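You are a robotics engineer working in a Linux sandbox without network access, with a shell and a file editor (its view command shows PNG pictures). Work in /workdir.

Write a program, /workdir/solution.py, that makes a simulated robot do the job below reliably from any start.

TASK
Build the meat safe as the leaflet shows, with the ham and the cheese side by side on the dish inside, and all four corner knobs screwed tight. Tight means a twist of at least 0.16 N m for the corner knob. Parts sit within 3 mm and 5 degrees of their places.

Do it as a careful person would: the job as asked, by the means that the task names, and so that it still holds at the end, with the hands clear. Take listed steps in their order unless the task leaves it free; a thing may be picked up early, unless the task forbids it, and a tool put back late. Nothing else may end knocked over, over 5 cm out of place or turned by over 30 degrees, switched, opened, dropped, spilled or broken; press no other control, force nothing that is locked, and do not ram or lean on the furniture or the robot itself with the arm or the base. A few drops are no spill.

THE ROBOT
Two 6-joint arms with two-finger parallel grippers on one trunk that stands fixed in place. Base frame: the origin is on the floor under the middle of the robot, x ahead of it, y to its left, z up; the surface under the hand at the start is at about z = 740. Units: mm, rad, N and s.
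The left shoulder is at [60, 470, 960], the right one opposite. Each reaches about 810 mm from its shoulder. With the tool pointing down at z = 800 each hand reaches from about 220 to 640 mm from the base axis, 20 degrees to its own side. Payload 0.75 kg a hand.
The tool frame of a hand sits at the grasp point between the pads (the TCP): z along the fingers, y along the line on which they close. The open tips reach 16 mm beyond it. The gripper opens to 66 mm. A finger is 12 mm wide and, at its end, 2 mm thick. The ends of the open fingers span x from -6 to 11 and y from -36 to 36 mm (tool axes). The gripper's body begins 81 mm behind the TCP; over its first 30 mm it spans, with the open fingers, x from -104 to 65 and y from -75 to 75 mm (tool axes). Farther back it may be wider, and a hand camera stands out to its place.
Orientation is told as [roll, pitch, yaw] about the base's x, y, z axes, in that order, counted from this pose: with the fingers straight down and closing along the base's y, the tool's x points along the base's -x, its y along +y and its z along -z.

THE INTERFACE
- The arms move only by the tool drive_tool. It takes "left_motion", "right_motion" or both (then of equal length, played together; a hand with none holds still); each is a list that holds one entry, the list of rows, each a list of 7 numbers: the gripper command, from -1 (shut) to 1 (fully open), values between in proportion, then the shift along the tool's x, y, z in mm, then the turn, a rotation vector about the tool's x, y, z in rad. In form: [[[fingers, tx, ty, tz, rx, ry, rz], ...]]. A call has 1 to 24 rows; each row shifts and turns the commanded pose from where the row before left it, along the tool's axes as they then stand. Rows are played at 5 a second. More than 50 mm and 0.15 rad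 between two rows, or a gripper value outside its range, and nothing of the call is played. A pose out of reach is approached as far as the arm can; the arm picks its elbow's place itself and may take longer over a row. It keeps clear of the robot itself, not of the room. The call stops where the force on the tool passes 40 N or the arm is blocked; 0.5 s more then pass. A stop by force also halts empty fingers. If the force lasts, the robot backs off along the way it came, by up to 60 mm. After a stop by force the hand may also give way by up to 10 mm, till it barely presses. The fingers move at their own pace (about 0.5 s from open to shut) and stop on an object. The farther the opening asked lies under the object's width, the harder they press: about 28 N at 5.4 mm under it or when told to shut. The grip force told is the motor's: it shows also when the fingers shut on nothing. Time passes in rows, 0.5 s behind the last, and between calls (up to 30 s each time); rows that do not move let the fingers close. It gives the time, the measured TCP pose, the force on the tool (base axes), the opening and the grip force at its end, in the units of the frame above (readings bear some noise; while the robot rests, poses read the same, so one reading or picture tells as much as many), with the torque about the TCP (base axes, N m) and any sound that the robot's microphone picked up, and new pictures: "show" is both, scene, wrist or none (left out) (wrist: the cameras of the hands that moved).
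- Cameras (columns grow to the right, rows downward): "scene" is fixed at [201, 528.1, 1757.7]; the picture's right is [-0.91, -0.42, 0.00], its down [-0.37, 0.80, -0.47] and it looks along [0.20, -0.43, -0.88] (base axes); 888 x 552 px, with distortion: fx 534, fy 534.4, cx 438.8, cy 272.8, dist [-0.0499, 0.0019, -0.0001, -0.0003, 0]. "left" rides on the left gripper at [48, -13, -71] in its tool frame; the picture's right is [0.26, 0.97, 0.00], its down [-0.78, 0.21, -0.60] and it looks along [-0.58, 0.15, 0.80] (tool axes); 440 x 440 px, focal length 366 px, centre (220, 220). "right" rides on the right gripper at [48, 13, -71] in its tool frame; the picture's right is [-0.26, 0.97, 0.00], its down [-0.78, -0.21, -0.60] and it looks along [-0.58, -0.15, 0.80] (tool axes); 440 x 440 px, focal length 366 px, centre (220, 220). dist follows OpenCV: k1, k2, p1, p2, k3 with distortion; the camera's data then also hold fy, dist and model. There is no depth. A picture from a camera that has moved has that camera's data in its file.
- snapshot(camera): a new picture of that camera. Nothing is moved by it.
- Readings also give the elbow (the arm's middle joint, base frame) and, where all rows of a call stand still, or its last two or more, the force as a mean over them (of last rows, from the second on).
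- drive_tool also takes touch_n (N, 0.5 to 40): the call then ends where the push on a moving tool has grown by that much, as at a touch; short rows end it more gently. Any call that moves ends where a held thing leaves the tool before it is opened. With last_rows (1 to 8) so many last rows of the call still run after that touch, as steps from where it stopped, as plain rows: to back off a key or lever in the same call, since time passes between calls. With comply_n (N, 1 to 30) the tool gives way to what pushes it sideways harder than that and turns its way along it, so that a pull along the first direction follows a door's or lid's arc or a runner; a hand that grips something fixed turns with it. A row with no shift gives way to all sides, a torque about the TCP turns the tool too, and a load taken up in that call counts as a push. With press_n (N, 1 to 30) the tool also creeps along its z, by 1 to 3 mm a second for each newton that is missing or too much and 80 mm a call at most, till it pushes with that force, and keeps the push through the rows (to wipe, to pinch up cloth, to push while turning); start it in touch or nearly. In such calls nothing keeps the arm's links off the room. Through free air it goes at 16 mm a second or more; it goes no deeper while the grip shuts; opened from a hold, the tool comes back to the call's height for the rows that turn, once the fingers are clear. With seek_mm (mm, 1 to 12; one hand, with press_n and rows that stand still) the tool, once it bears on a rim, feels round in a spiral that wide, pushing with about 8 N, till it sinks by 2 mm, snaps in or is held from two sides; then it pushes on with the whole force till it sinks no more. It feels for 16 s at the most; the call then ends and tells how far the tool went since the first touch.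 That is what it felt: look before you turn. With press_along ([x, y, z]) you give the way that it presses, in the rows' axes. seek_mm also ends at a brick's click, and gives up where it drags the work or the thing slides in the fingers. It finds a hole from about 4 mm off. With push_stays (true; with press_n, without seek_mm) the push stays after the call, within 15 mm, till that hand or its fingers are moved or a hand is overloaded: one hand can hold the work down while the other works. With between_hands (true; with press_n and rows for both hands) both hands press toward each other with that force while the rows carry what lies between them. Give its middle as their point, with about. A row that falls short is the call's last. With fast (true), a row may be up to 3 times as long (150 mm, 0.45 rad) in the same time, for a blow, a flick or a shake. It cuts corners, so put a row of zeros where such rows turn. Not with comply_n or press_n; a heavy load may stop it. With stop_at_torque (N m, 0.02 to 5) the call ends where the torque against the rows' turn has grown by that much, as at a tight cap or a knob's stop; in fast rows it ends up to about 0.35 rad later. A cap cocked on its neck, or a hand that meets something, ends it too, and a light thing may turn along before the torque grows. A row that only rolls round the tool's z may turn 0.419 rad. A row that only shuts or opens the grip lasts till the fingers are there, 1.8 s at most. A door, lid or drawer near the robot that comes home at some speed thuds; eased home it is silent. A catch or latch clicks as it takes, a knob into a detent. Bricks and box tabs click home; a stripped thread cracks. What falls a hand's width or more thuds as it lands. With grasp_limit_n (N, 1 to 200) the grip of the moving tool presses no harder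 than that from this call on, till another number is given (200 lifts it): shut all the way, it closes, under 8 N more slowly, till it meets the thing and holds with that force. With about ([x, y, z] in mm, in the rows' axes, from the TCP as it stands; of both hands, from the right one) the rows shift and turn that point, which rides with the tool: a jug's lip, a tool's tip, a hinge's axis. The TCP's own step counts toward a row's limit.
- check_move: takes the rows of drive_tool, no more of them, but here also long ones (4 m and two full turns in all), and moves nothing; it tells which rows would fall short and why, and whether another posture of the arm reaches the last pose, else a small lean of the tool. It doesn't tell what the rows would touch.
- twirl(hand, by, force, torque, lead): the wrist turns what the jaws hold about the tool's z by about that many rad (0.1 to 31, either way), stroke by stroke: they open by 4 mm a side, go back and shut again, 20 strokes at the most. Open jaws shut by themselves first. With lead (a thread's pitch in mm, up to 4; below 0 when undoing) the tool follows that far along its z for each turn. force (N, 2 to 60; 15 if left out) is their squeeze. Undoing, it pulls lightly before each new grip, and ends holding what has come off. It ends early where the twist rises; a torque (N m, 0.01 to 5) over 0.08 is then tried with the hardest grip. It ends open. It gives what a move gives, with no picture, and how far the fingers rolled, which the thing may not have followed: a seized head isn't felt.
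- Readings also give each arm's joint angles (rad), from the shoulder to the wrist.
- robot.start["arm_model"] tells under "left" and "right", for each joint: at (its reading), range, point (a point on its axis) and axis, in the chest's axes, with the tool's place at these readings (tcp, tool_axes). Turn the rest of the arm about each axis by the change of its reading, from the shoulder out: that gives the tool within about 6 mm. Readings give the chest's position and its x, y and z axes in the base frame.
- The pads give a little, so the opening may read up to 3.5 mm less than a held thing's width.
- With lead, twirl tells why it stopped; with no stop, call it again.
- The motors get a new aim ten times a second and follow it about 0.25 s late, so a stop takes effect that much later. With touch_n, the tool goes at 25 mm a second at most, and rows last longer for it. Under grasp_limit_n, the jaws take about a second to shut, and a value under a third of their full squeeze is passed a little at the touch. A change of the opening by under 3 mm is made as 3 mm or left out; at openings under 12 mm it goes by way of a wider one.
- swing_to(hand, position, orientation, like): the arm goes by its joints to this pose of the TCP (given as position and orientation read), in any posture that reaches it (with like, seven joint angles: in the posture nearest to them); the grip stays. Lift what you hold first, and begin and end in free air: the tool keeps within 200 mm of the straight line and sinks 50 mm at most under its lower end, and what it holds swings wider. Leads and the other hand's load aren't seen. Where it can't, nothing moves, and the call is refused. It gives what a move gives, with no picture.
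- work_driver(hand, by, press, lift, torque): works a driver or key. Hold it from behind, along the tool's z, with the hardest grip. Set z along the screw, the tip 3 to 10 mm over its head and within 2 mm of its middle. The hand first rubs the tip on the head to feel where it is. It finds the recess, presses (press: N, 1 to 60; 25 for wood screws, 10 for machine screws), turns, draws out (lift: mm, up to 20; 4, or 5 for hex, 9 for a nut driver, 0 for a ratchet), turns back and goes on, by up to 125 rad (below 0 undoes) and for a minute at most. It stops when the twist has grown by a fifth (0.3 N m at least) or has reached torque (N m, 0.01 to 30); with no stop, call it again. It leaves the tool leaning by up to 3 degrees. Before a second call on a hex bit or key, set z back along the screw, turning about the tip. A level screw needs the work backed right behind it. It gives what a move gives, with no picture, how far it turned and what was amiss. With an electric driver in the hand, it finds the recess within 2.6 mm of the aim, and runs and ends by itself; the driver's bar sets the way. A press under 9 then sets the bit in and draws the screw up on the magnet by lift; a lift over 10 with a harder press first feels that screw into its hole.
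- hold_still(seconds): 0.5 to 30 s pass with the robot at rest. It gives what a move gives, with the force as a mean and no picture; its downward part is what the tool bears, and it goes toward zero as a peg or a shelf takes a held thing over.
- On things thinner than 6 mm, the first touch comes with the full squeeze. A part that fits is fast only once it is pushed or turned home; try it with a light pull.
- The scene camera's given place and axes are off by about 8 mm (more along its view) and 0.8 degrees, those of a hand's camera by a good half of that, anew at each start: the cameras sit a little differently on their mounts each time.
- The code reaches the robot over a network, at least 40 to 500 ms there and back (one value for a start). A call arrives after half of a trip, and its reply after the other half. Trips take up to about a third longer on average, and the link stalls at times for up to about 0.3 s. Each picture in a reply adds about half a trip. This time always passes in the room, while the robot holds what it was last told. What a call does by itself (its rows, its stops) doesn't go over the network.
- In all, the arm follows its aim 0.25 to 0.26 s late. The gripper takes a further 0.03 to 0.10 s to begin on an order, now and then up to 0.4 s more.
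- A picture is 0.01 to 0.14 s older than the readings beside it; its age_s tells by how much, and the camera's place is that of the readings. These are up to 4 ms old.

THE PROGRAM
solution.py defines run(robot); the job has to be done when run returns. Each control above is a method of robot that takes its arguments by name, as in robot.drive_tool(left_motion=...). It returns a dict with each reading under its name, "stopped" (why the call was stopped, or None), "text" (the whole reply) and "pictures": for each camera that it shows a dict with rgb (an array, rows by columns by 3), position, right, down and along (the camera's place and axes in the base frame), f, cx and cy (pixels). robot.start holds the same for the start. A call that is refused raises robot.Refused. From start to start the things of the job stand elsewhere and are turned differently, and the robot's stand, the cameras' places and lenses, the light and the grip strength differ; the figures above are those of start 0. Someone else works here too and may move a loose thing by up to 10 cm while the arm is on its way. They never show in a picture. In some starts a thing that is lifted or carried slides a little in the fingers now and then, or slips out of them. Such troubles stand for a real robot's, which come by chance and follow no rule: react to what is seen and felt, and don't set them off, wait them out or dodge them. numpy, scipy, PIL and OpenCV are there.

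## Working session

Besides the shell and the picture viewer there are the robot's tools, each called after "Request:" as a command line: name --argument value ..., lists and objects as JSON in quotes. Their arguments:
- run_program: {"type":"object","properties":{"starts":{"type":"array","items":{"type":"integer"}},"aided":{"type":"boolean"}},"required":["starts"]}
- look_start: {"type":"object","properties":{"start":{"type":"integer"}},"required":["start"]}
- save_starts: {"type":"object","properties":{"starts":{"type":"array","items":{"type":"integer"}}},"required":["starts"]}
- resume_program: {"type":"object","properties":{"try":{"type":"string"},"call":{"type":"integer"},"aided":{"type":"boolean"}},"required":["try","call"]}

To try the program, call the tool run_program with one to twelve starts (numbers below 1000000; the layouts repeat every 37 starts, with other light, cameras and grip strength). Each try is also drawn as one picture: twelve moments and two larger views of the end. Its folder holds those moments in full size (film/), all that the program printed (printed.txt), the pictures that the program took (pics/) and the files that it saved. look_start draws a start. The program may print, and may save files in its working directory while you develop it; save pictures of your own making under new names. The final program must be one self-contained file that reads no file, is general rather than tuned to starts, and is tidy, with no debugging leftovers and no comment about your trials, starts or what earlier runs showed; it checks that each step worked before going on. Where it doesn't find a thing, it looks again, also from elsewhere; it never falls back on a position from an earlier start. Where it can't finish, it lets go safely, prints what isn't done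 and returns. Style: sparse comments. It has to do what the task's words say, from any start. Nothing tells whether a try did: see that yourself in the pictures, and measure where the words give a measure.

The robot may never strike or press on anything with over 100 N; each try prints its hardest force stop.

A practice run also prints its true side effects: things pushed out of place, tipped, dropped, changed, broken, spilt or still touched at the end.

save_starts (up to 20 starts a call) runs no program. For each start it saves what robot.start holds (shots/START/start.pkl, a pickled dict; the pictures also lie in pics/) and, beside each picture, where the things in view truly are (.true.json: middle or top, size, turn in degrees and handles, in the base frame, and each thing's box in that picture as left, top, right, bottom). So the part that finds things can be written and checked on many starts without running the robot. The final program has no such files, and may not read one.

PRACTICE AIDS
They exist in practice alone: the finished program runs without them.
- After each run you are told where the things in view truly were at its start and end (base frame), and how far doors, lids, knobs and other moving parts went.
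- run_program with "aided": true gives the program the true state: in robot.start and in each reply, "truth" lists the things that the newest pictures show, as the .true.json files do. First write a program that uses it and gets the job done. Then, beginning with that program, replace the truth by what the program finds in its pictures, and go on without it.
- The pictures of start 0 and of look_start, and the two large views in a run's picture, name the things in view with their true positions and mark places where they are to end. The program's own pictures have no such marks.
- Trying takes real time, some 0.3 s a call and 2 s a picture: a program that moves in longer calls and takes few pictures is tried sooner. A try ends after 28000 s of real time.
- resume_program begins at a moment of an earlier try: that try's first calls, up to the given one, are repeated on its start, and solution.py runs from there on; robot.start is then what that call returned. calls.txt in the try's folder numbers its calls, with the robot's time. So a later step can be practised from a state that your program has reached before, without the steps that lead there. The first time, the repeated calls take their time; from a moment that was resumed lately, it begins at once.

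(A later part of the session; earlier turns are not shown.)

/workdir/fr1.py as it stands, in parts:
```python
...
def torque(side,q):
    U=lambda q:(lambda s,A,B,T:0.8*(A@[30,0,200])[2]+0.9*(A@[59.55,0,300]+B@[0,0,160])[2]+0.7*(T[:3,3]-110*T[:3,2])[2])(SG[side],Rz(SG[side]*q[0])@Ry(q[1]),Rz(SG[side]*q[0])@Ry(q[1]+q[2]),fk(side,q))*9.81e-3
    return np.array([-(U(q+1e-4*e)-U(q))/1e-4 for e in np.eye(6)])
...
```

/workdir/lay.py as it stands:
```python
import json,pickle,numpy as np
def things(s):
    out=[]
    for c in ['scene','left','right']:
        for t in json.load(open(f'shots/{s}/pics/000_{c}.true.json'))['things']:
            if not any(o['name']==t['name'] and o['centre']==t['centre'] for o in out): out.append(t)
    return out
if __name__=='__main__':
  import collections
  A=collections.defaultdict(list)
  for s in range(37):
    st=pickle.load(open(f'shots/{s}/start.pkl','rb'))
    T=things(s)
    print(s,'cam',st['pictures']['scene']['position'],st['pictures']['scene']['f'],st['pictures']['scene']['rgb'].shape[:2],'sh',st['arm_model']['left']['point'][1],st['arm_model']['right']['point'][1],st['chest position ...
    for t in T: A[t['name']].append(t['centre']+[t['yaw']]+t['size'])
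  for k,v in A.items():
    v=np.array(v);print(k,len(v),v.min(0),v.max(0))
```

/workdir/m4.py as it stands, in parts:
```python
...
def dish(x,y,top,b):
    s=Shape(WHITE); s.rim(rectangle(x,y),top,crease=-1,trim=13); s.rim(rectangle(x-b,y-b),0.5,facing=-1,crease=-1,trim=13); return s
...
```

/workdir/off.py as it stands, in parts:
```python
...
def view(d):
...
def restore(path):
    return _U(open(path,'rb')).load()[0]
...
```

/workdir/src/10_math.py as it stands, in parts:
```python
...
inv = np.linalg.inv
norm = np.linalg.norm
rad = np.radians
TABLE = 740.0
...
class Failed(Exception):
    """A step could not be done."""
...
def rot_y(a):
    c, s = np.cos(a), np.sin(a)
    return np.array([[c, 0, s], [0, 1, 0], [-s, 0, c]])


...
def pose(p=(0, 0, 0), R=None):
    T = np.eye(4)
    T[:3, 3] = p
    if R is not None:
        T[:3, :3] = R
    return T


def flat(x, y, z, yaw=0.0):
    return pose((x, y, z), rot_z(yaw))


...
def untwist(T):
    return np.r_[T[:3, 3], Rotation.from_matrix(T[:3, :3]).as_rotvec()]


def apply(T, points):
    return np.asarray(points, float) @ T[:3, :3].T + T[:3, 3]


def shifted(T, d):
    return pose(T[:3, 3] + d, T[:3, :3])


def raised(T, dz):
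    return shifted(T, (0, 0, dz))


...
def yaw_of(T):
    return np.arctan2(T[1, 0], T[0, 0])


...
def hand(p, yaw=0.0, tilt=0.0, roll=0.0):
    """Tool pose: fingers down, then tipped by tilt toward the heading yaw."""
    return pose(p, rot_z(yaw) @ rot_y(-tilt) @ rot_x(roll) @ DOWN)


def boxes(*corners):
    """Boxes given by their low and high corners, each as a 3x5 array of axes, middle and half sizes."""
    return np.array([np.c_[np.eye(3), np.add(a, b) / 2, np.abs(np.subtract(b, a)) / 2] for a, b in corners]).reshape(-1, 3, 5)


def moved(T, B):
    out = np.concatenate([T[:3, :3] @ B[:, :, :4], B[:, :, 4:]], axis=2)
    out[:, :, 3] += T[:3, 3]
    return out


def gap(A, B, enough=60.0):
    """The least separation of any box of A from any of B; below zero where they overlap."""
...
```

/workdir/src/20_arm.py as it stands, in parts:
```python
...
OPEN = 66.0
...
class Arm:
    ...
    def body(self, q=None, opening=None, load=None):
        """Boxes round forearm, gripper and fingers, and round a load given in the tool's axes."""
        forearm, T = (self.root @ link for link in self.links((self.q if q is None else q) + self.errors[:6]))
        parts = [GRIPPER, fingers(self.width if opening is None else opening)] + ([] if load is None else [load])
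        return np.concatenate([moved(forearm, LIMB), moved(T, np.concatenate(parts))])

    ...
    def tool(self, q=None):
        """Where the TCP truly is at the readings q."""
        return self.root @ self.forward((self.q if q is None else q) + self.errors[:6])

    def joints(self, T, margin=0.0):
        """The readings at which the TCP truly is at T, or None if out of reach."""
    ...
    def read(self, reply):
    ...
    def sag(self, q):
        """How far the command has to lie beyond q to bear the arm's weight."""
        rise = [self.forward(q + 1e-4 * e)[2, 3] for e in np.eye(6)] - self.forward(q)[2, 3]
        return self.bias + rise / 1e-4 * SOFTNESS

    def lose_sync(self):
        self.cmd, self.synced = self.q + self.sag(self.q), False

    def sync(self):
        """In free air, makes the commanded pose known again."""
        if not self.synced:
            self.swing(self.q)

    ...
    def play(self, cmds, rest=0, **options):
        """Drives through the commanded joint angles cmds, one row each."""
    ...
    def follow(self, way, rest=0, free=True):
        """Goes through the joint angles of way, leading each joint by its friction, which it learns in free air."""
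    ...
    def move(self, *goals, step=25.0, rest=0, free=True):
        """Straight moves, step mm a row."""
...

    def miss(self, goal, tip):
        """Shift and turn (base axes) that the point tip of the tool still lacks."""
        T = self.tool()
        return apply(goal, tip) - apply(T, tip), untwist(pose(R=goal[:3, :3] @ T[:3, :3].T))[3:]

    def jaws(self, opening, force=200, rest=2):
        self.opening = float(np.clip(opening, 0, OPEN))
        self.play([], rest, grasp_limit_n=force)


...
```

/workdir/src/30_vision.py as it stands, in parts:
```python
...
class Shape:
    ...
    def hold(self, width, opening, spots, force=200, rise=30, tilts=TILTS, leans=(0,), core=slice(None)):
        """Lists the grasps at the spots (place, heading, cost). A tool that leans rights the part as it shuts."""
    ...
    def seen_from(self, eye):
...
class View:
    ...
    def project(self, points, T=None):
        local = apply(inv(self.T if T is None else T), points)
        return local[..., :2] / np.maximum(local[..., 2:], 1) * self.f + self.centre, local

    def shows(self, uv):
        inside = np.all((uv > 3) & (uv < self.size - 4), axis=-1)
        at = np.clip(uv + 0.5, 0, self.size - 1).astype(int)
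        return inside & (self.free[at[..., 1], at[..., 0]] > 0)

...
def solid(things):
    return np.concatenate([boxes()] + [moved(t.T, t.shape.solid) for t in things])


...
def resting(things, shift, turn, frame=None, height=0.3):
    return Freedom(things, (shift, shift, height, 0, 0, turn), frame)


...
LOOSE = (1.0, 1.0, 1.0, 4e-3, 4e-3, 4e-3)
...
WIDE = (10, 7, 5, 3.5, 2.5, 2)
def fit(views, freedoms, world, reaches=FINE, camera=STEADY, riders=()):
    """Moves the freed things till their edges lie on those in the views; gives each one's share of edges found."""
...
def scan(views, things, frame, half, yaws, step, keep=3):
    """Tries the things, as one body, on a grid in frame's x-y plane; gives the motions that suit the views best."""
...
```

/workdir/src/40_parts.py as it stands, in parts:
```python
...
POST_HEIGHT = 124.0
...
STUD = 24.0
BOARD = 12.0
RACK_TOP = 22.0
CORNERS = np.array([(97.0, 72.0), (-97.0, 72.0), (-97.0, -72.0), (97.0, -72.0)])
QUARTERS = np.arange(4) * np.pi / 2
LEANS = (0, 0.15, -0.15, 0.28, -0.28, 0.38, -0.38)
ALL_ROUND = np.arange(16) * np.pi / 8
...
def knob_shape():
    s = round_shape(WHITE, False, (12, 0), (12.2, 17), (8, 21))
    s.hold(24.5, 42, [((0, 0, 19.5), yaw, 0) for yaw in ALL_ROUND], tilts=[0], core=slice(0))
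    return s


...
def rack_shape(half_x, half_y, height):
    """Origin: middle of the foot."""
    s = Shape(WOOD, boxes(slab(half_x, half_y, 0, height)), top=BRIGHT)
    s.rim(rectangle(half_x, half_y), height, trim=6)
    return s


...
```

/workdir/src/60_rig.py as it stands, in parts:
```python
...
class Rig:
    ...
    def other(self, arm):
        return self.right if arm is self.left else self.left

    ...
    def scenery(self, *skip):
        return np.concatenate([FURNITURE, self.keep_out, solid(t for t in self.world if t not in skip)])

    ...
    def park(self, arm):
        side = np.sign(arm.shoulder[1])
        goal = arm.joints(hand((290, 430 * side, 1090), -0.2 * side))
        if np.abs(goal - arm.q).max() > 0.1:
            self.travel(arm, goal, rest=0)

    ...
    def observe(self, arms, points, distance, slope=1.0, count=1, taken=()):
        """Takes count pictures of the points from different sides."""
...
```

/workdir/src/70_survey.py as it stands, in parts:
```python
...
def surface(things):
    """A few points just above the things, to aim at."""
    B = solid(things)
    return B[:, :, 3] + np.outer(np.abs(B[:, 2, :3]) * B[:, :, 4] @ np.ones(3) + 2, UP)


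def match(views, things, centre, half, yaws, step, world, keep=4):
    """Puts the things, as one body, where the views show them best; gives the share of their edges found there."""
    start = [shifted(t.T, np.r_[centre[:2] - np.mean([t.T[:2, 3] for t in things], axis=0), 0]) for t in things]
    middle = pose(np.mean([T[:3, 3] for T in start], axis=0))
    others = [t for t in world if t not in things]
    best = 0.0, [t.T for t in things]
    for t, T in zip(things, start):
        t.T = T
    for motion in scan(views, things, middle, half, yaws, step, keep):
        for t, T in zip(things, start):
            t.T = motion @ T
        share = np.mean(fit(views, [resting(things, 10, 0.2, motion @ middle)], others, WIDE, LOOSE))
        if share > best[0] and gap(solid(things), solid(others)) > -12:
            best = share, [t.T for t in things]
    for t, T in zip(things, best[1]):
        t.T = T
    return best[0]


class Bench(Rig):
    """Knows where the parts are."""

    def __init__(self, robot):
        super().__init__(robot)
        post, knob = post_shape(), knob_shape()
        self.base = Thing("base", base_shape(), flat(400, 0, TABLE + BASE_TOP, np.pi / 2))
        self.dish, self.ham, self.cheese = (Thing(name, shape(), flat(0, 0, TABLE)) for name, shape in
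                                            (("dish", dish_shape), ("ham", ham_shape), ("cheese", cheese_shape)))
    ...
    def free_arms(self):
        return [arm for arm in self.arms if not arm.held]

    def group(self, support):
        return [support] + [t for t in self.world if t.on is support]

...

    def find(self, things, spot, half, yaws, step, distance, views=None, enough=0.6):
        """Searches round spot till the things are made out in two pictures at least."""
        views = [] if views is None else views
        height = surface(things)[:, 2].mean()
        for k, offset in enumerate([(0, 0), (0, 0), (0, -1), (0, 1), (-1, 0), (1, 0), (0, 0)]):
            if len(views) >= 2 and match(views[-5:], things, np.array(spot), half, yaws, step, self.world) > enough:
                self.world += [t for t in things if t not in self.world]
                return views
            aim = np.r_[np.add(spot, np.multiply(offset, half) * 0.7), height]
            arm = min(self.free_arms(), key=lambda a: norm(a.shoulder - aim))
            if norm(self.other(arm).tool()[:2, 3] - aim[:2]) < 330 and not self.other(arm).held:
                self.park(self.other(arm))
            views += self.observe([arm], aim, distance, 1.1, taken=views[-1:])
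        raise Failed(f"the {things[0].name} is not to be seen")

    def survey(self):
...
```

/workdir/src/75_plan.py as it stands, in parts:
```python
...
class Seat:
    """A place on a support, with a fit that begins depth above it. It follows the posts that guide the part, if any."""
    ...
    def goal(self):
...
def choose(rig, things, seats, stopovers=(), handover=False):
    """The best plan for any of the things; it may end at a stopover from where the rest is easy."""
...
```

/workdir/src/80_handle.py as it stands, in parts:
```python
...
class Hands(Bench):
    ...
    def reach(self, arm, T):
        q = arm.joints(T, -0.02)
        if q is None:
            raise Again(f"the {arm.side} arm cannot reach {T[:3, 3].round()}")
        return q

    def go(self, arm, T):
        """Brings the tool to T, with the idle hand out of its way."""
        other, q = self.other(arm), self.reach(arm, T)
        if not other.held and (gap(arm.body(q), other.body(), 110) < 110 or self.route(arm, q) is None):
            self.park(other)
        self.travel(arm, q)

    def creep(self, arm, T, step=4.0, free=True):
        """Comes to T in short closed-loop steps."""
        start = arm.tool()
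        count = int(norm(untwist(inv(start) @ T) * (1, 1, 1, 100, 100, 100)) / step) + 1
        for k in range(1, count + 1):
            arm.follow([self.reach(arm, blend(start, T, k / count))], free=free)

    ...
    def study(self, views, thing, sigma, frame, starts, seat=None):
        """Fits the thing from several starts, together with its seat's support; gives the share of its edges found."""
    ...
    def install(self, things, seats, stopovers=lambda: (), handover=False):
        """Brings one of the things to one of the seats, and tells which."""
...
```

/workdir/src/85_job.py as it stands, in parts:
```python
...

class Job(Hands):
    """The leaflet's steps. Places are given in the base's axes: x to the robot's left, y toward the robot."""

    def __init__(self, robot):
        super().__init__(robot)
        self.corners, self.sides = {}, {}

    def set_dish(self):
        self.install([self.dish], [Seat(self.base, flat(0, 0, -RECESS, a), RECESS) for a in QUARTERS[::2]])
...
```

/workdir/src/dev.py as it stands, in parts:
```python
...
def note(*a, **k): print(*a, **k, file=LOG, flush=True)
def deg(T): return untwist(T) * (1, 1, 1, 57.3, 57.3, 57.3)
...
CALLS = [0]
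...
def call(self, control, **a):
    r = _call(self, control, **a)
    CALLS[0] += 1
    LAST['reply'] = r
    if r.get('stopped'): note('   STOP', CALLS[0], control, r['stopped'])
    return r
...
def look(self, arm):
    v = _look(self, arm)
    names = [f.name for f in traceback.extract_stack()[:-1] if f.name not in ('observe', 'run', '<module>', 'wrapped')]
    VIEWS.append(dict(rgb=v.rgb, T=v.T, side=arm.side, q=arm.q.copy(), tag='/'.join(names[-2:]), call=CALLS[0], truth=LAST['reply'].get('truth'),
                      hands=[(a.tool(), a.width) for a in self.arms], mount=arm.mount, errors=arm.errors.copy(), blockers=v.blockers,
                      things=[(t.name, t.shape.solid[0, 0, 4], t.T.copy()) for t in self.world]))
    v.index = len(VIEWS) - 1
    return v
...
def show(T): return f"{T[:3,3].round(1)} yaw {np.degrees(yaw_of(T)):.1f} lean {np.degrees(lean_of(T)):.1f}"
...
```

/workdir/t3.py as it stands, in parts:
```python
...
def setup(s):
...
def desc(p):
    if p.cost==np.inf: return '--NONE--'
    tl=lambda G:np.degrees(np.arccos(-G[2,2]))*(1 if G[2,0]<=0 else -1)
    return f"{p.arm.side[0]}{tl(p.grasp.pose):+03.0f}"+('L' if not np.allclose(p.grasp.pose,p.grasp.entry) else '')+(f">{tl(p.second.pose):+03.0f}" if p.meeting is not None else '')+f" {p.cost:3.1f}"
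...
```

```bash
cd /workdir && cp -r src src_bak1 && python3 - <<'E'
import re
p='src/40_parts.py'; s=open(p).read()
s=s.replace("s.hold(24.5, 42, [((0, 0, 19.5), yaw, 0)","s.hold(24.5, 42, [((0, 0, 22), yaw, 0)")
s=s.replace("BOARD = 12.0\n","BOARD = 12.0\nTHREAD = 5.9\nPITCH = 1.0\nTORQUE = 0.27\n")
open(p,'w').write(s)
p='src/20_arm.py'; s=open(p).read()
s=s.replace('''    def miss(self, goal, tip):
        """Shift and turn (base axes) that the point tip of the tool still lacks."""
        T = self.tool()
        return apply(goal, tip) - apply(T, tip), untwist(pose(R=goal[:3, :3] @ T[:3, :3].T))[3:]
''','''    def shove(self, way):
        """Goes through the joint angles of way against a load, then takes the strain off the arm."""
        strain = np.zeros(6)
        for q in way:
            self.play([q + self.sag(q) + strain])
            strain += 0.6 * (q - self.q)
            note('      shove', untwist(inv(self.tool(q)) @ self.tool())[:3], self.force, strain * 1000)
            if norm(self.force) > 32:
                break
        self.play([self.q + self.sag(self.q) + strain * share for share in (0.6, 0.3, 0)])
''')
open(p,'w').write(s)
E
cat >> src/85_job.py <<'E'

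    def shortfall(self, post):
        """How far the safe has to go to the right till the right hand can stand upright over this post."""
        x, y = (post.T[:3, 3] - self.right.shoulder)[:2]
        return y - np.sqrt(max(UPRIGHT_REACH ** 2 - x ** 2, 0))

    def leeway(self, thing, room):
        """How far the safe can go to the right and still leave room beside the thing."""
        return next((d for d in range(0, 500, 5) if gap(moved(shifted(self.base.T, (0, -d, 0)), self.base.shape.solid),
                                                        solid([thing]), room) < room), 500)

    def pushes(self, length):
        """Ways for the left hand to push on the foot of the left panel: with both fingertips if it can, else with one."""
        arm, B, safe = self.left, self.base.T, self.group(self.base)
        others = np.concatenate([self.scenery(*safe), self.right.body()])
        touch = apply(B, (CORNERS[0, 0] + 3, -100 * np.tan(np.pi / 2 - yaw_of(B)), PUSH_HEIGHT))
        for askew, tilt in itertools.product((0, 0.3, 0.6), np.arange(0.88, 1.25, 0.06)):
            opening = 0 if askew else OPEN
            T = hand((0, 0, 0), yaw_of(B) + np.pi + askew, tilt)
            tips = apply(T, [(x, y * (opening / 2 + 2), 16) for x in (-6, 8) for y in (-1, 1)])
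            start = shifted(T, touch - tips.mean(0) + B[:3, 0] * (tips.mean(0) - tips[(tips @ B[:3, 0]).argmin()]).dot(B[:3, 0]))
            q = arm.joints(shifted(start, (0, 25, 8)), 0.03)
            if q is None or gap(arm.body(q, opening), np.concatenate([others, solid(safe)])) < 6:
                continue
            way = []
            for d in np.arange(0, min(length, 60 if askew else 160) + 6, 6):
                q = arm.joints(shifted(start, (0, -d, 0)), 0.03)
                if q is None or gap(arm.body(q, opening), others) < 7 or (not d and gap(arm.body(q, opening)[:6], solid(safe)) < 6):
                    break
                way.append(q)
            if len(way) > 2:
                yield len(way) - 8 * askew - 3 * tilt, opening, way

    def slide(self, length):
        """Pushes the safe to the right by length, in stages."""
        arm, end = self.left, self.base.T[1, 3] - length
        for _ in range(9):
            remaining = self.base.T[1, 3] - end
            if remaining < 12:
                return
            self.park(self.right)
            _, arm.opening, way = max(self.pushes(remaining), key=lambda p: p[0], default=(0, OPEN, None))
            if way is None:
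                return
            start = arm.tool(way[0])
            note('PUSH', round(remaining), len(way), arm.opening, 'tilt', np.degrees(np.arccos(-start[2, 2])).round(), 'call', CALLS[0])
            self.go(arm, shifted(start, (0, 25, 8)))
            self.creep(arm, shifted(start, (0, 4, 0)), step=8)
            arm.shove(way)
            gone = (arm.tool() - start)[:3, 3] * (1, 1, 0)
            arm.move(shifted(arm.tool(), (0, 25, 8)), step=6, free=False)
            for thing in self.group(self.base):
                thing.T = shifted(thing.T, gone)
            self.find_safe()

    def find_safe(self):
        safe, before = self.group(self.base), self.frame.T
        self.find([self.frame], before[:2, 3], 30, rad(np.arange(-15, 16, 3)), 4, 330, arms=[self.right], apart=safe)
        motion, self.frame.T = self.frame.T @ inv(before), before
        for thing in safe:
            thing.T = motion @ thing.T
        note('   safe', deg(inv(before) @ self.frame.T), show(self.base.T))

    def tighten(self, knob, post):
        """Screws the knob down till it lies on the frame and twice in a row bears the torque."""
        arm, proofs = self.right, 0
        for _ in range(7):
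            height = apply(inv(self.frame.T), knob.T[:3, 3])[2]
            grasps = [(arm.joints(knob.T @ g.pose, 0.02), knob.T @ g.pose) for g in knob.shape.grasps]
            T = min(((abs(q[5]), T) for q, T in grasps if q is not None), key=lambda g: g[0])[1]
            arm.opening = knob.shape.opening
            self.go(arm, raised(T, 26))
            self.park(self.left)
            arm.move(raised(T, 12), step=5)
            self.creep(arm, T)
            arm.jaws(0, 15, rest=5)
            arm.follow([self.reach(arm, raised(arm.tool(), -1.5))], free=False)
            reply = self.call("twirl", hand=arm.side, by=min(31.0, 2 * np.pi * (max(height, 0) / PITCH + 1)), lead=PITCH, torque=TORQUE)
            arm.lose_sync()
            arm.opening = knob.shape.opening
            arm.play([], rest=2, grasp_limit_n=200)
            note('   twirl', reply['stopped'], reply['fingers rolled'], reply['strokes'], apply(inv(knob.T), arm.tool()[:3, 3]))
            arm.move(raised(arm.tool(), 26), step=6, free=False)
            arm.sync()
            knob.T = raised(knob.T, -min(height, PITCH * reply["fingers rolled"] / 2 / np.pi))
            views = [self.look(arm)] + self.observe([self.left], surface([knob]), 230, 0.5)
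            share = self.study(views, knob, (0.7, 0.7, 2, 0.005, 0.005, 0), knob.T, [(0, 0, z, 0, 0, 0) for z in (0, 3, 6)], Seat(self.base, post.T))
            height = apply(inv(self.frame.T), knob.T[:3, 3])[2]
            note('   height', round(height, 2), round(share, 2))
            proofs = proofs + 1 if "torque asked" in (reply["stopped"] or "") and height < 1.2 else 0
            if proofs == 2:
                return
        raise Failed("a corner knob is not tight")

    def set_knob(self):
        """Fits the knob that is next in reach, after moving the safe and the knobs in its way as far as needed."""
        bare = [post for post in self.posts if post not in self.capped]
        loose = sorted((k for k in self.knobs if k not in self.capped.values()), key=lambda k: (k.on is not None, self.leeway(k, 90)))
        if min(map(self.shortfall, bare)) > 0:
            lying = [knob for knob in loose if knob.on is None]
            while lying and self.leeway(lying[0], 90) < min(map(self.shortfall, bare)) + 15:
                ledge = [flat(x, y, POST_HEIGHT + BOARD) for x, y in ((-96, 0), (-35, 71), (35, 71), (-35, -71))]
                ledge = [T for T in ledge if min(norm((self.base.T @ T - k.T)[:3, 3]) for k in self.knobs) > 30]
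                self.install([lying.pop(0)], [Seat(self.base, T @ flat(0, 0, 0, a)) for T in ledge for a in QUARTERS])
            self.slide(min([max(map(self.shortfall, bare)) + 15] + [self.leeway(knob, 90) for knob in lying]))
            loose = lying + [knob for knob in loose if knob not in lying]
        post = min(bare, key=self.shortfall)
        place = inv(self.base.T) @ post.T @ flat(0, 0, POST_HEIGHT + BOARD + THREAD)
        knob = self.install(loose[:1], [Seat(self.base, flat(*place[:3, 3], a), STUD - BOARD - THREAD) for a in ALL_ROUND])
        self.tighten(knob, post)
        self.capped[post] = knob

    def set_lid(self):
        self.install([self.lid], [Seat(self.base, flat(0, 0, POST_HEIGHT + BOARD, a), 6.0, self.posts) for a in QUARTERS[::2]])
E
grep -n "def find" -A16 src/70_survey.py | sed -n 20,45p
```

```text
99-        """Searches round spot till the things are made out in two pictures at least."""
100-        views = [] if views is None else views
101-        height = surface(things)[:, 2].mean()
102-        for k, offset in enumerate([(0, 0), (0, 0), (0, -1), (0, 1), (-1, 0), (1, 0), (0, 0)]):
103-            if len(views) >= 2 and match(views[-5:], things, np.array(spot), half, yaws, step, self.world) > enough:
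104-                self.world += [t for t in things if t not in self.world]
105-                return views
106-            aim = np.r_[np.add(spot, np.multiply(offset, half) * 0.7), height]
107-            arm = min(self.free_arms(), key=lambda a: norm(a.shoulder - aim))
108-            if norm(self.other(arm).tool()[:2, 3] - aim[:2]) < 330 and not self.other(arm).held:
109-                self.park(self.other(arm))
110-            views += self.observe([arm], aim, distance, 1.1, taken=views[-1:])
111-        raise Failed(f"the {things[0].name} is not to be seen")
112-
113-    def survey(self):
114-        for arm in self.arms:
```

```bash
cd /workdir && cat > b1.py <<'E'
from off import *
V=views('019_start30')
j=restore('runs/019_start30/ck_survey.pkl')
for i,v in enumerate(V[:45]): print(i,v.d['tag'],v.d['side'],v.T[:3,3].round(), len(v.d['things']))
print(show(j.post_rack.T)); print([show(p.T) for p in j.posts])
from lay import things
print([(t['centre'],t['yaw']) for t in things(30) if 'post' in t['name']])
E
python3 b1.py | tail -28; cat vw.py
```

```text
20 survey/calibrate right [ 450.  -23. 1154.] 0
21 survey/find right [ 465. -191. 1115.] 1
22 survey/find right [ 428. -522. 1098.] 1
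23 survey/find right [ 360. -669. 1092.] 2
24 survey/find right [ 470. -349. 1107.] 2
25 survey/find right [ 529. -291. 1091.] 6
26 survey/find right [ 607. -632. 1093.] 6
27 survey/find right [ 613. -420. 1104.] 7
28 survey/find right [ 459.  -80. 1103.] 7
29 survey/find left [ 470.  164. 1057.] 9
30 survey/find left [ 388.  -17. 1054.] 9
31 survey/find left [ 378.   43. 1036.] 10
32 survey/find left [ 509.  264. 1032.] 10
33 survey/find left [ 474.  426. 1152.] 15
34 survey/find left [ 492.  160. 1136.] 15
35 steps/survey left [ 528.  111. 1063.] 20
36 steps/survey left [ 341.  206. 1052.] 20
37 install/pick right [ 521. -145.  871.] 20
38 install/pick right [ 516. -138.  848.] 20
39 install/pick right [ 513. -130.  827.] 20
40 install/pick right [ 511. -128.  833.] 20
41 install/put left [ 407.  168. 1035.] 20
42 install/put left [224. 196. 975.] 20
43 install/put right [ 306. -114.  858.] 20
44 install/put left [224. 197. 974.] 20
[430.9 125.6 739.8] yaw 0.8 lean 0.0
['[340.7 124.2 762.1] yaw -178.8 lean 0.0', '[401.1 124.6 762.1] yaw -89.1 lean 0.0', '[461.3 125.6 762.1] yaw 0.9 lean 0.0', '[521.1 126.1 761.8] yaw -88.6 lean 0.0']
[([278.0, 120.0, 829.0], -89.0), ([338.0, 121.0, 829.0], -179.0), ([398.0, 122.0, 829.0], -89.0), ([458.0, 123.0, 829.0], 1.0)]
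import pickle, sys, numpy as np, cv2
def load(run): return pickle.load(open(f'runs/{run}/views.pkl','rb'))
def sheet(ims, cols, out, scale=1.0, labels=None):
    ims=[cv2.resize(np.ascontiguousarray(i),None,fx=scale,fy=scale,interpolation=cv2.INTER_CUBIC if scale>1 else cv2.INTER_AREA) for i in ims]
    h=max(i.shape[0] for i in ims); w=max(i.shape[1] for i in ims)
    rows=-(-len(ims)//cols); S=np.zeros((rows*h,cols*w,3),np.uint8)
    for k,i in enumerate(ims):
        if labels: cv2.putText(i,str(labels[k]),(4,14),0,0.45,(255,255,0),1)
        S[k//cols*h:k//cols*h+i.shape[0],k%cols*w:k%cols*w+i.shape[1]]=i
    cv2.imwrite(out,S[...,::-1])
if __name__=='__main__':
    V=load(sys.argv[1])
    if len(sys.argv)==2:
        print([(k,v['tag'],v['side'][0]) for k,v in enumerate(V)])
    else:
        idx=eval(sys.argv[2]); idx=list(idx)
        sheet([V[k]['rgb'] for k in idx],int(sys.argv[3]),'v/s.png',float(sys.argv[4]) if len(sys.argv)>4 else 1,[f"{k} {V[k]['tag']}" for k in idx])
```

```bash
cd /workdir && python3 - <<'E'
p='src/70_survey.py'; s=open(p).read()
a=s.index('def match('); b=s.index('class Bench')
s=s[:a]+'''def match(views, things, centre, half, yaws, step, world, riders=()):
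    """Puts the things, as one body, where the views show them best; gives the share of their edges found there."""
    body = list(things) + list(riders)
    start = [shifted(t.T, np.r_[centre[:2] - np.mean([t.T[:2, 3] for t in things], axis=0), 0]) for t in body]
    middle = pose(np.mean([T[:3, 3] for T in start[:len(things)]], axis=0))
    others = [t for t in world if t not in body]
    best = 0.0, [t.T for t in body]
    for t, T in zip(body, start):
        t.T = T
    for motion in scan(views, things, middle, half, yaws, step, 5):
        for t, T in zip(body, start):
            t.T = motion @ T
        share = np.mean(fit(views, [resting(body, 10, 0.2, motion @ middle)], others, WIDE, LOOSE, riders)[:len(things)])
        if share > best[0] and gap(solid(body), solid(others)) > -12:
            best = share, [t.T for t in body]
    for t, T in zip(body, best[1]):
        t.T = T
    return best[0]


def wholly_shown(view, things):
    points = np.vstack([apply(t.T, t.shape.seen_from(apply(inv(t.T), view.T[:3, 3]))[:, :3]) for t in things])
    return view.shows(view.project(points)[0]).mean() > 0.97


'''+s[b:]
a=s.index('    def find(self'); b=s.index('    def survey(')
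s=s[:a]+'''    def find(self, things, spot, half, yaws, step, distance, views=None, riders=(), arms=None):
        """Searches round spot till the things are made out in two pictures, one of which shows all of them."""
        views, start = [] if views is None else views, [t.T for t in [*things, *riders]]
        height, checks = surface(things)[:, 2].mean(), 0
        offsets = [(0, 0), (0, 0), (0, -1), (0, 1), (-1, 0), (1, 0), (0, 0)]
        while offsets:
            for thing, T in zip([*things, *riders], start):
                thing.T = T
            share = len(views) > 1 and match(views[-5:], things, np.array(spot), half, yaws, step, self.world, riders)
            note('   find', things[0].name, len(views), round(share, 2), show(things[0].T))
            if share > 0.6:
                if checks == 2 or any(wholly_shown(view, things) for view in views[-5:]):
                    self.world += [t for t in things if t not in self.world]
                    return views
                aim, checks = surface(things).mean(0), checks + 1
                aim[2] += 0.5 * max(0, max(body[:, 2].max() for body, _, _ in things[0].shape.hulls or [(aim[None] * 0, 0, 0)]) - 40)
            else:
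                aim = np.r_[np.add(spot, np.multiply(offsets.pop(0), half) * 0.7), height]
            arm = min(arms or self.free_arms(), key=lambda a: norm(a.shoulder - aim))
            if norm(self.other(arm).tool()[:2, 3] - aim[:2]) < 330 and not self.other(arm).held and not arms:
                self.park(self.other(arm))
            views += self.observe([arm], aim, distance * (1 + 0.2 * checks), 1.1, taken=views[-1:])
        for thing, T in zip([*things, *riders], start):
            thing.T = T
        raise Failed(f"the {things[0].name} is not to be seen")

'''+s[b:]
open(p,'w').write(s)
E
grep -n "def surface" -A5 src/70_survey.py
```

```text
5:def surface(things):
6-    """A few points just above the things, to aim at."""
7-    B = solid(things)
8-    return B[:, :, 3] + np.outer(np.abs(B[:, 2, :3]) * B[:, :, 4] @ np.ones(3) + 2, UP)
9-
10-
```

```bash
cd /workdir && python3 - <<'E'
p='src/70_survey.py'; s=open(p).read()
a=s.index('def wholly_shown('); b=s.index('class Bench')
s=s[:a]+s[b:]
a=s.index('                if checks == 2 or'); b=s.index('            else:\n                aim = np.r_')
s=s[:a]+'''                points = np.vstack([apply(t.T, t.shape.seen_from(apply(inv(t.T), views[-1].T[:3, 3]))[:, :3]) for t in things])
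                if checks == 2 or any(view.shows(view.project(points)[0]).mean() > 0.97 for view in views[-5:]):
                    self.world += [t for t in things if t not in self.world]
                    return views
                aim, checks = (points.min(0) + points.max(0)) / 2, checks + 1
'''+s[b:]
open(p,'w').write(s)
p='src/85_job.py'; s=open(p).read()
a=s.index('    def find_safe'); b=s.index('    def tighten')
s=s[:a]+s[b:]
s=s.replace("            self.find_safe()\n","""            riders = [thing for thing in self.group(self.base) if thing is not self.frame]
            self.find([self.frame], self.frame.T[:2, 3], 30, rad(np.arange(-15, 16, 3)), 4, 330, riders=riders, arms=[self.right])
""")
s=s.replace("self.corners, self.sides = {}, {}","self.corners, self.sides, self.capped = {}, {}, {}")
s=s.replace("class Job(Hands):","UPRIGHT_REACH = 555.0\nPUSH_HEIGHT = 12.0\n\n\nclass Job(Hands):")
open(p,'w').write(s)
E
cat > t5.py <<'E'
from t3 import *
def built(s):
    j=setup(s); j.__class__=Job; j.corners,j.sides,j.capped={}, {}, {}
    B=j.base.T
    posts=sorted([p.T for p in j.posts],key=lambda T:T[0,3]); d=posts[-1][:3,3]-posts[0][:3,3]
    j.post_rack.shape=rack_shape(115,25,RACK_TOP); j.post_rack.T=flat(*np.mean([T[:2,3] for T in posts],0),740,np.arctan2(d[1],d[0]))
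    j.panel_rack.T=flat(*np.mean([p.T[:2,3] for p in j.panels],0),740,yaw_of(j.panels[0].T)); j.world+=[j.post_rack,j.panel_rack]
    j.dish.T=B@flat(0,0,-3); j.ham.T=B@flat(35,0,0); j.cheese.T=B@flat(-35,0,0); j.frame.T=B@flat(0,0,136)
    for k in range(4):
        j.posts[k].T=B@flat(*CORNERS[k],0,np.pi+QUARTERS[k]); j.corners[k]=j.posts[k]
        j.panels[k].T=B@flat(*(CORNERS[k]+CORNERS[k-1])/2,0,QUARTERS[k]+np.pi/2)
    for t in j.posts+j.panels+[j.dish,j.ham,j.cheese,j.frame]: t.on=j.base
    x,y=B[:2,3]
    j.keep_out = moved(pose((x+305,y, TABLE), rot_y(-np.pi / 4)), boxes(((0, -215, -200), (400, 215, 0))))
    for arm in j.arms:
        side = np.sign(arm.shoulder[1]); arm.q=arm.joints(hand((290, 430 * side, 1090), -0.2 * side))
    return j
if __name__=='__main__':
  for s in eval(sys.argv[1]):
    j=built(s); out=[]
    need=max(map(j.shortfall,j.posts))+15; end=j.base.T[1,3]-need
    for _ in range(9):
        rem=j.base.T[1,3]-end
        if rem<12: break
        _,op,way=max(j.pushes(rem),key=lambda p:p[0],default=(0,0,None))
        if way is None: out.append(f'STUCK {rem:.0f}'); break
        a,b=j.left.tool(way[0]),j.left.tool(way[-1])
        out.append(f'{a[1,3]-b[1,3]:.0f}@{np.degrees(np.arccos(-a[2,2])):.0f}{"" if op else "s"}')
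        for t in j.group(j.base): t.T=shifted(t.T,(b-a)[:3,3])
    for k,p in zip(j.knobs,j.posts): k.T=p.T@flat(0,0,136); k.on=j.base; j.world.append(k)
    p=choose(j,[j.lid],[Seat(j.base, flat(0, 0, POST_HEIGHT + BOARD, a), 6.0, j.posts) for a in QUARTERS[::2]])
    print(s,j.base.T[:2,3].round(),round(need),' '.join(out),'| lid',j.lid.T[:2,3],desc(p),flush=True)
E
time python3 t5.py "range(37)"
```

```text
0 [ 375. -189.] 252 162@50 96@50 | lid [ 621. -412.] r+00 0.0
1 [ 359. -172.] 226 162@50 66@50 | lid [ 631. -332.] r+11 0.1
2 [ 369. -181.] 233 162@50 72@50 | lid [ 747. -336.] r+46 2.0
3 [ 387. -194.] 154 156@50 | lid [ 683. -458.] r+20 0.2
4 [ 398. -212.] 271 162@50 114@50 | lid [ 667. -395.] r+11 0.1
5 [ 369. -180.] 138 138@50 | lid [ 647. -460.] r+11 0.1
6 [ 367. -176.] 269 162@50 108@50 | lid [ 692. -301.] r+29 0.5
7 [ 401. -212.] 260 162@50 102@50 | lid [ 721. -390.] r+29 0.5
8 [ 374. -187.] 134 138@50 | lid [ 652. -415.] r+11 0.1
9 [ 479. -259.] 222 138@54 30@68s STUCK 54 | lid [ 679. -573.] r+20 0.2
10 [ 391. -203.] 153 156@50 | lid [ 732. -503.] r+29 0.6
11 [ 396. -209.] 203 162@50 42@50 | lid [ 598. -500.] r+00 0.0
12 [ 416. -223.] 221 162@50 60@50 | lid [ 706. -478.] r+20 0.3
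13 [ 362. -174.] 232 162@50 72@50 | lid [ 688. -341.] r+20 0.2
14 [ 393. -207.] 160 162@50 | lid [ 690. -505.] r+20 0.2
15 [ 413. -223.] 282 162@50 114@54 | lid [ 782. -327.] --NONE--
16 [ 424. -241.] 231 162@50 72@50 | lid [ 718. -472.] r+29 0.5
17 [ 431. -243.] 345 162@50 162@50 24@50 | lid [ 708. -283.] r+29 1.1
18 [ 399. -215.] 105 108@50 | lid [ 734. -416.] r+29 0.7
19 [ 442. -263.] 269 162@50 84@50 24@50s | lid [ 680. -469.] r+20 0.2
20 [ 380. -191.] 153 156@50 | lid [ 722. -423.] r+29 0.5
21 [ 380. -195.] 249 162@50 90@50 | lid [ 732. -320.] r+46 1.3
22 [ 376. -190.] 290 162@50 132@50 | lid [ 643. -363.] r+11 0.1
23 [ 368. -178.] 228 162@50 72@50 | lid [ 606. -381.] r+00 0.0
24 [ 395. -208.] 162 162@50 | lid [ 609. -497.] r+00 0.0
25 [ 378. -191.] 139 144@50 | lid [ 638. -431.] r+11 0.1
26 [ 379. -192.] 276 162@50 120@50 | lid [ 749. -307.] r+46 2.1
27 [ 404. -221.] 271 162@50 114@50 | lid [ 708. -304.] r+29 0.5
28 [ 357. -171.] 217 162@50 60@50 | lid [ 611. -471.] r+00 0.0
29 [ 460. -248.] 183 96@54 42@57s STUCK 45 | lid [ 729. -437.] r+29 0.5
30 [ 360. -172.] 129 132@50 | lid [ 615. -464.] r+00 0.0
31 [ 461. -253.] 363 162@50 126@54 36@54s STUCK 39 | lid [ 688. -418.] r+20 0.2
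32 [ 431. -239.] 268 162@50 96@54 | lid [ 751. -441.] r+34 0.9
33 [ 391. -206.] 158 162@50 | lid [ 592. -496.] r+00 0.0
34 [ 453. -272.] 177 144@54 30@54s | lid [ 723. -578.] r+29 0.6
35 [ 402. -212.] 227 162@50 66@50 | lid [ 740. -346.] r+34 0.9
36 [ 379. -191.] 197 162@50 36@50 | lid [ 734. -365.] r+34 0.9
real	2m10.742s
user	2m10.447s
sys	0m0.333s
```

```bash
cd /workdir && cat a4.py | head -30 && python3 a4.py "[9,29,31,15,7,17,26,34,19]" && cat > b2.py <<'E'
from t5 import *
j=built(15)
seats=[Seat(j.base, flat(0, 0, POST_HEIGHT + BOARD, a), 6.0, j.posts) for a in QUARTERS[::2]]
ob=j.scenery(j.lid); sh=j.lid.shape
print(sorted(set(round(57*np.arccos(-g.pose[2,2])) for g in sh.grasps)))
for dy in (0,-100,-200,-276):
    j=built(15)
    for t in j.group(j.base): t.T=shifted(t.T,(0,dy,0))
    ob=j.scenery(j.lid)
    print(dy,[(round(57*np.arccos(-g.pose[2,2])),round(c,1)) for g in sh.grasps for c in [strain(j.right,sh,j.lid.T@g.entry,sh.rise,sh.opening,ob)] if c<9])
E
python3 b2.py
```

```text
from off import *
from lay import things
ims=[]
for s in eval(sys.argv[1]):
    st=pickle.load(open(f'shots/{s}/start.pkl','rb')); p=st['pictures']['scene']; C=camera_pose(p)
    b=[t for t in things(s) if 'safe base' in t['name']][0]
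    xs=np.arange(900,120,-2.); ys=np.arange(450,-850,-2.)
    P=np.stack([*np.meshgrid(xs,ys,indexing='ij'),np.full((len(xs),len(ys)),740.)],-1)
    L=apply(inv(C),P.reshape(-1,3)); K=np.array([[p['f'],0,p['cx']],[0,p.get('fy',p['f']),p['cy']],[0,0,1]])
    uv=cv2.projectPoints(L,np.zeros(3),np.zeros(3),K,np.array(p.get('dist',[0]*5),float))[0].reshape(len(xs),len(ys),2).astype(np.float32)
    im=cv2.remap(p['rgb'],uv,None,cv2.INTER_LINEAR)
    cv2.circle(im,(int((450+470)/2),int((900-60)/2)),281,(0,255,255),1)
    cv2.putText(im,f"{s} {b['centre'][:2]} {b['yaw']}",(5,380),0,.5,(255,255,0),1)
    ims.append(im)
sheet(ims,3,'v/s.png',0.95)
[0, 11, 20, 28, 34, 40, 46, 51]
0 []
-100 []
-200 []
-276 []
```

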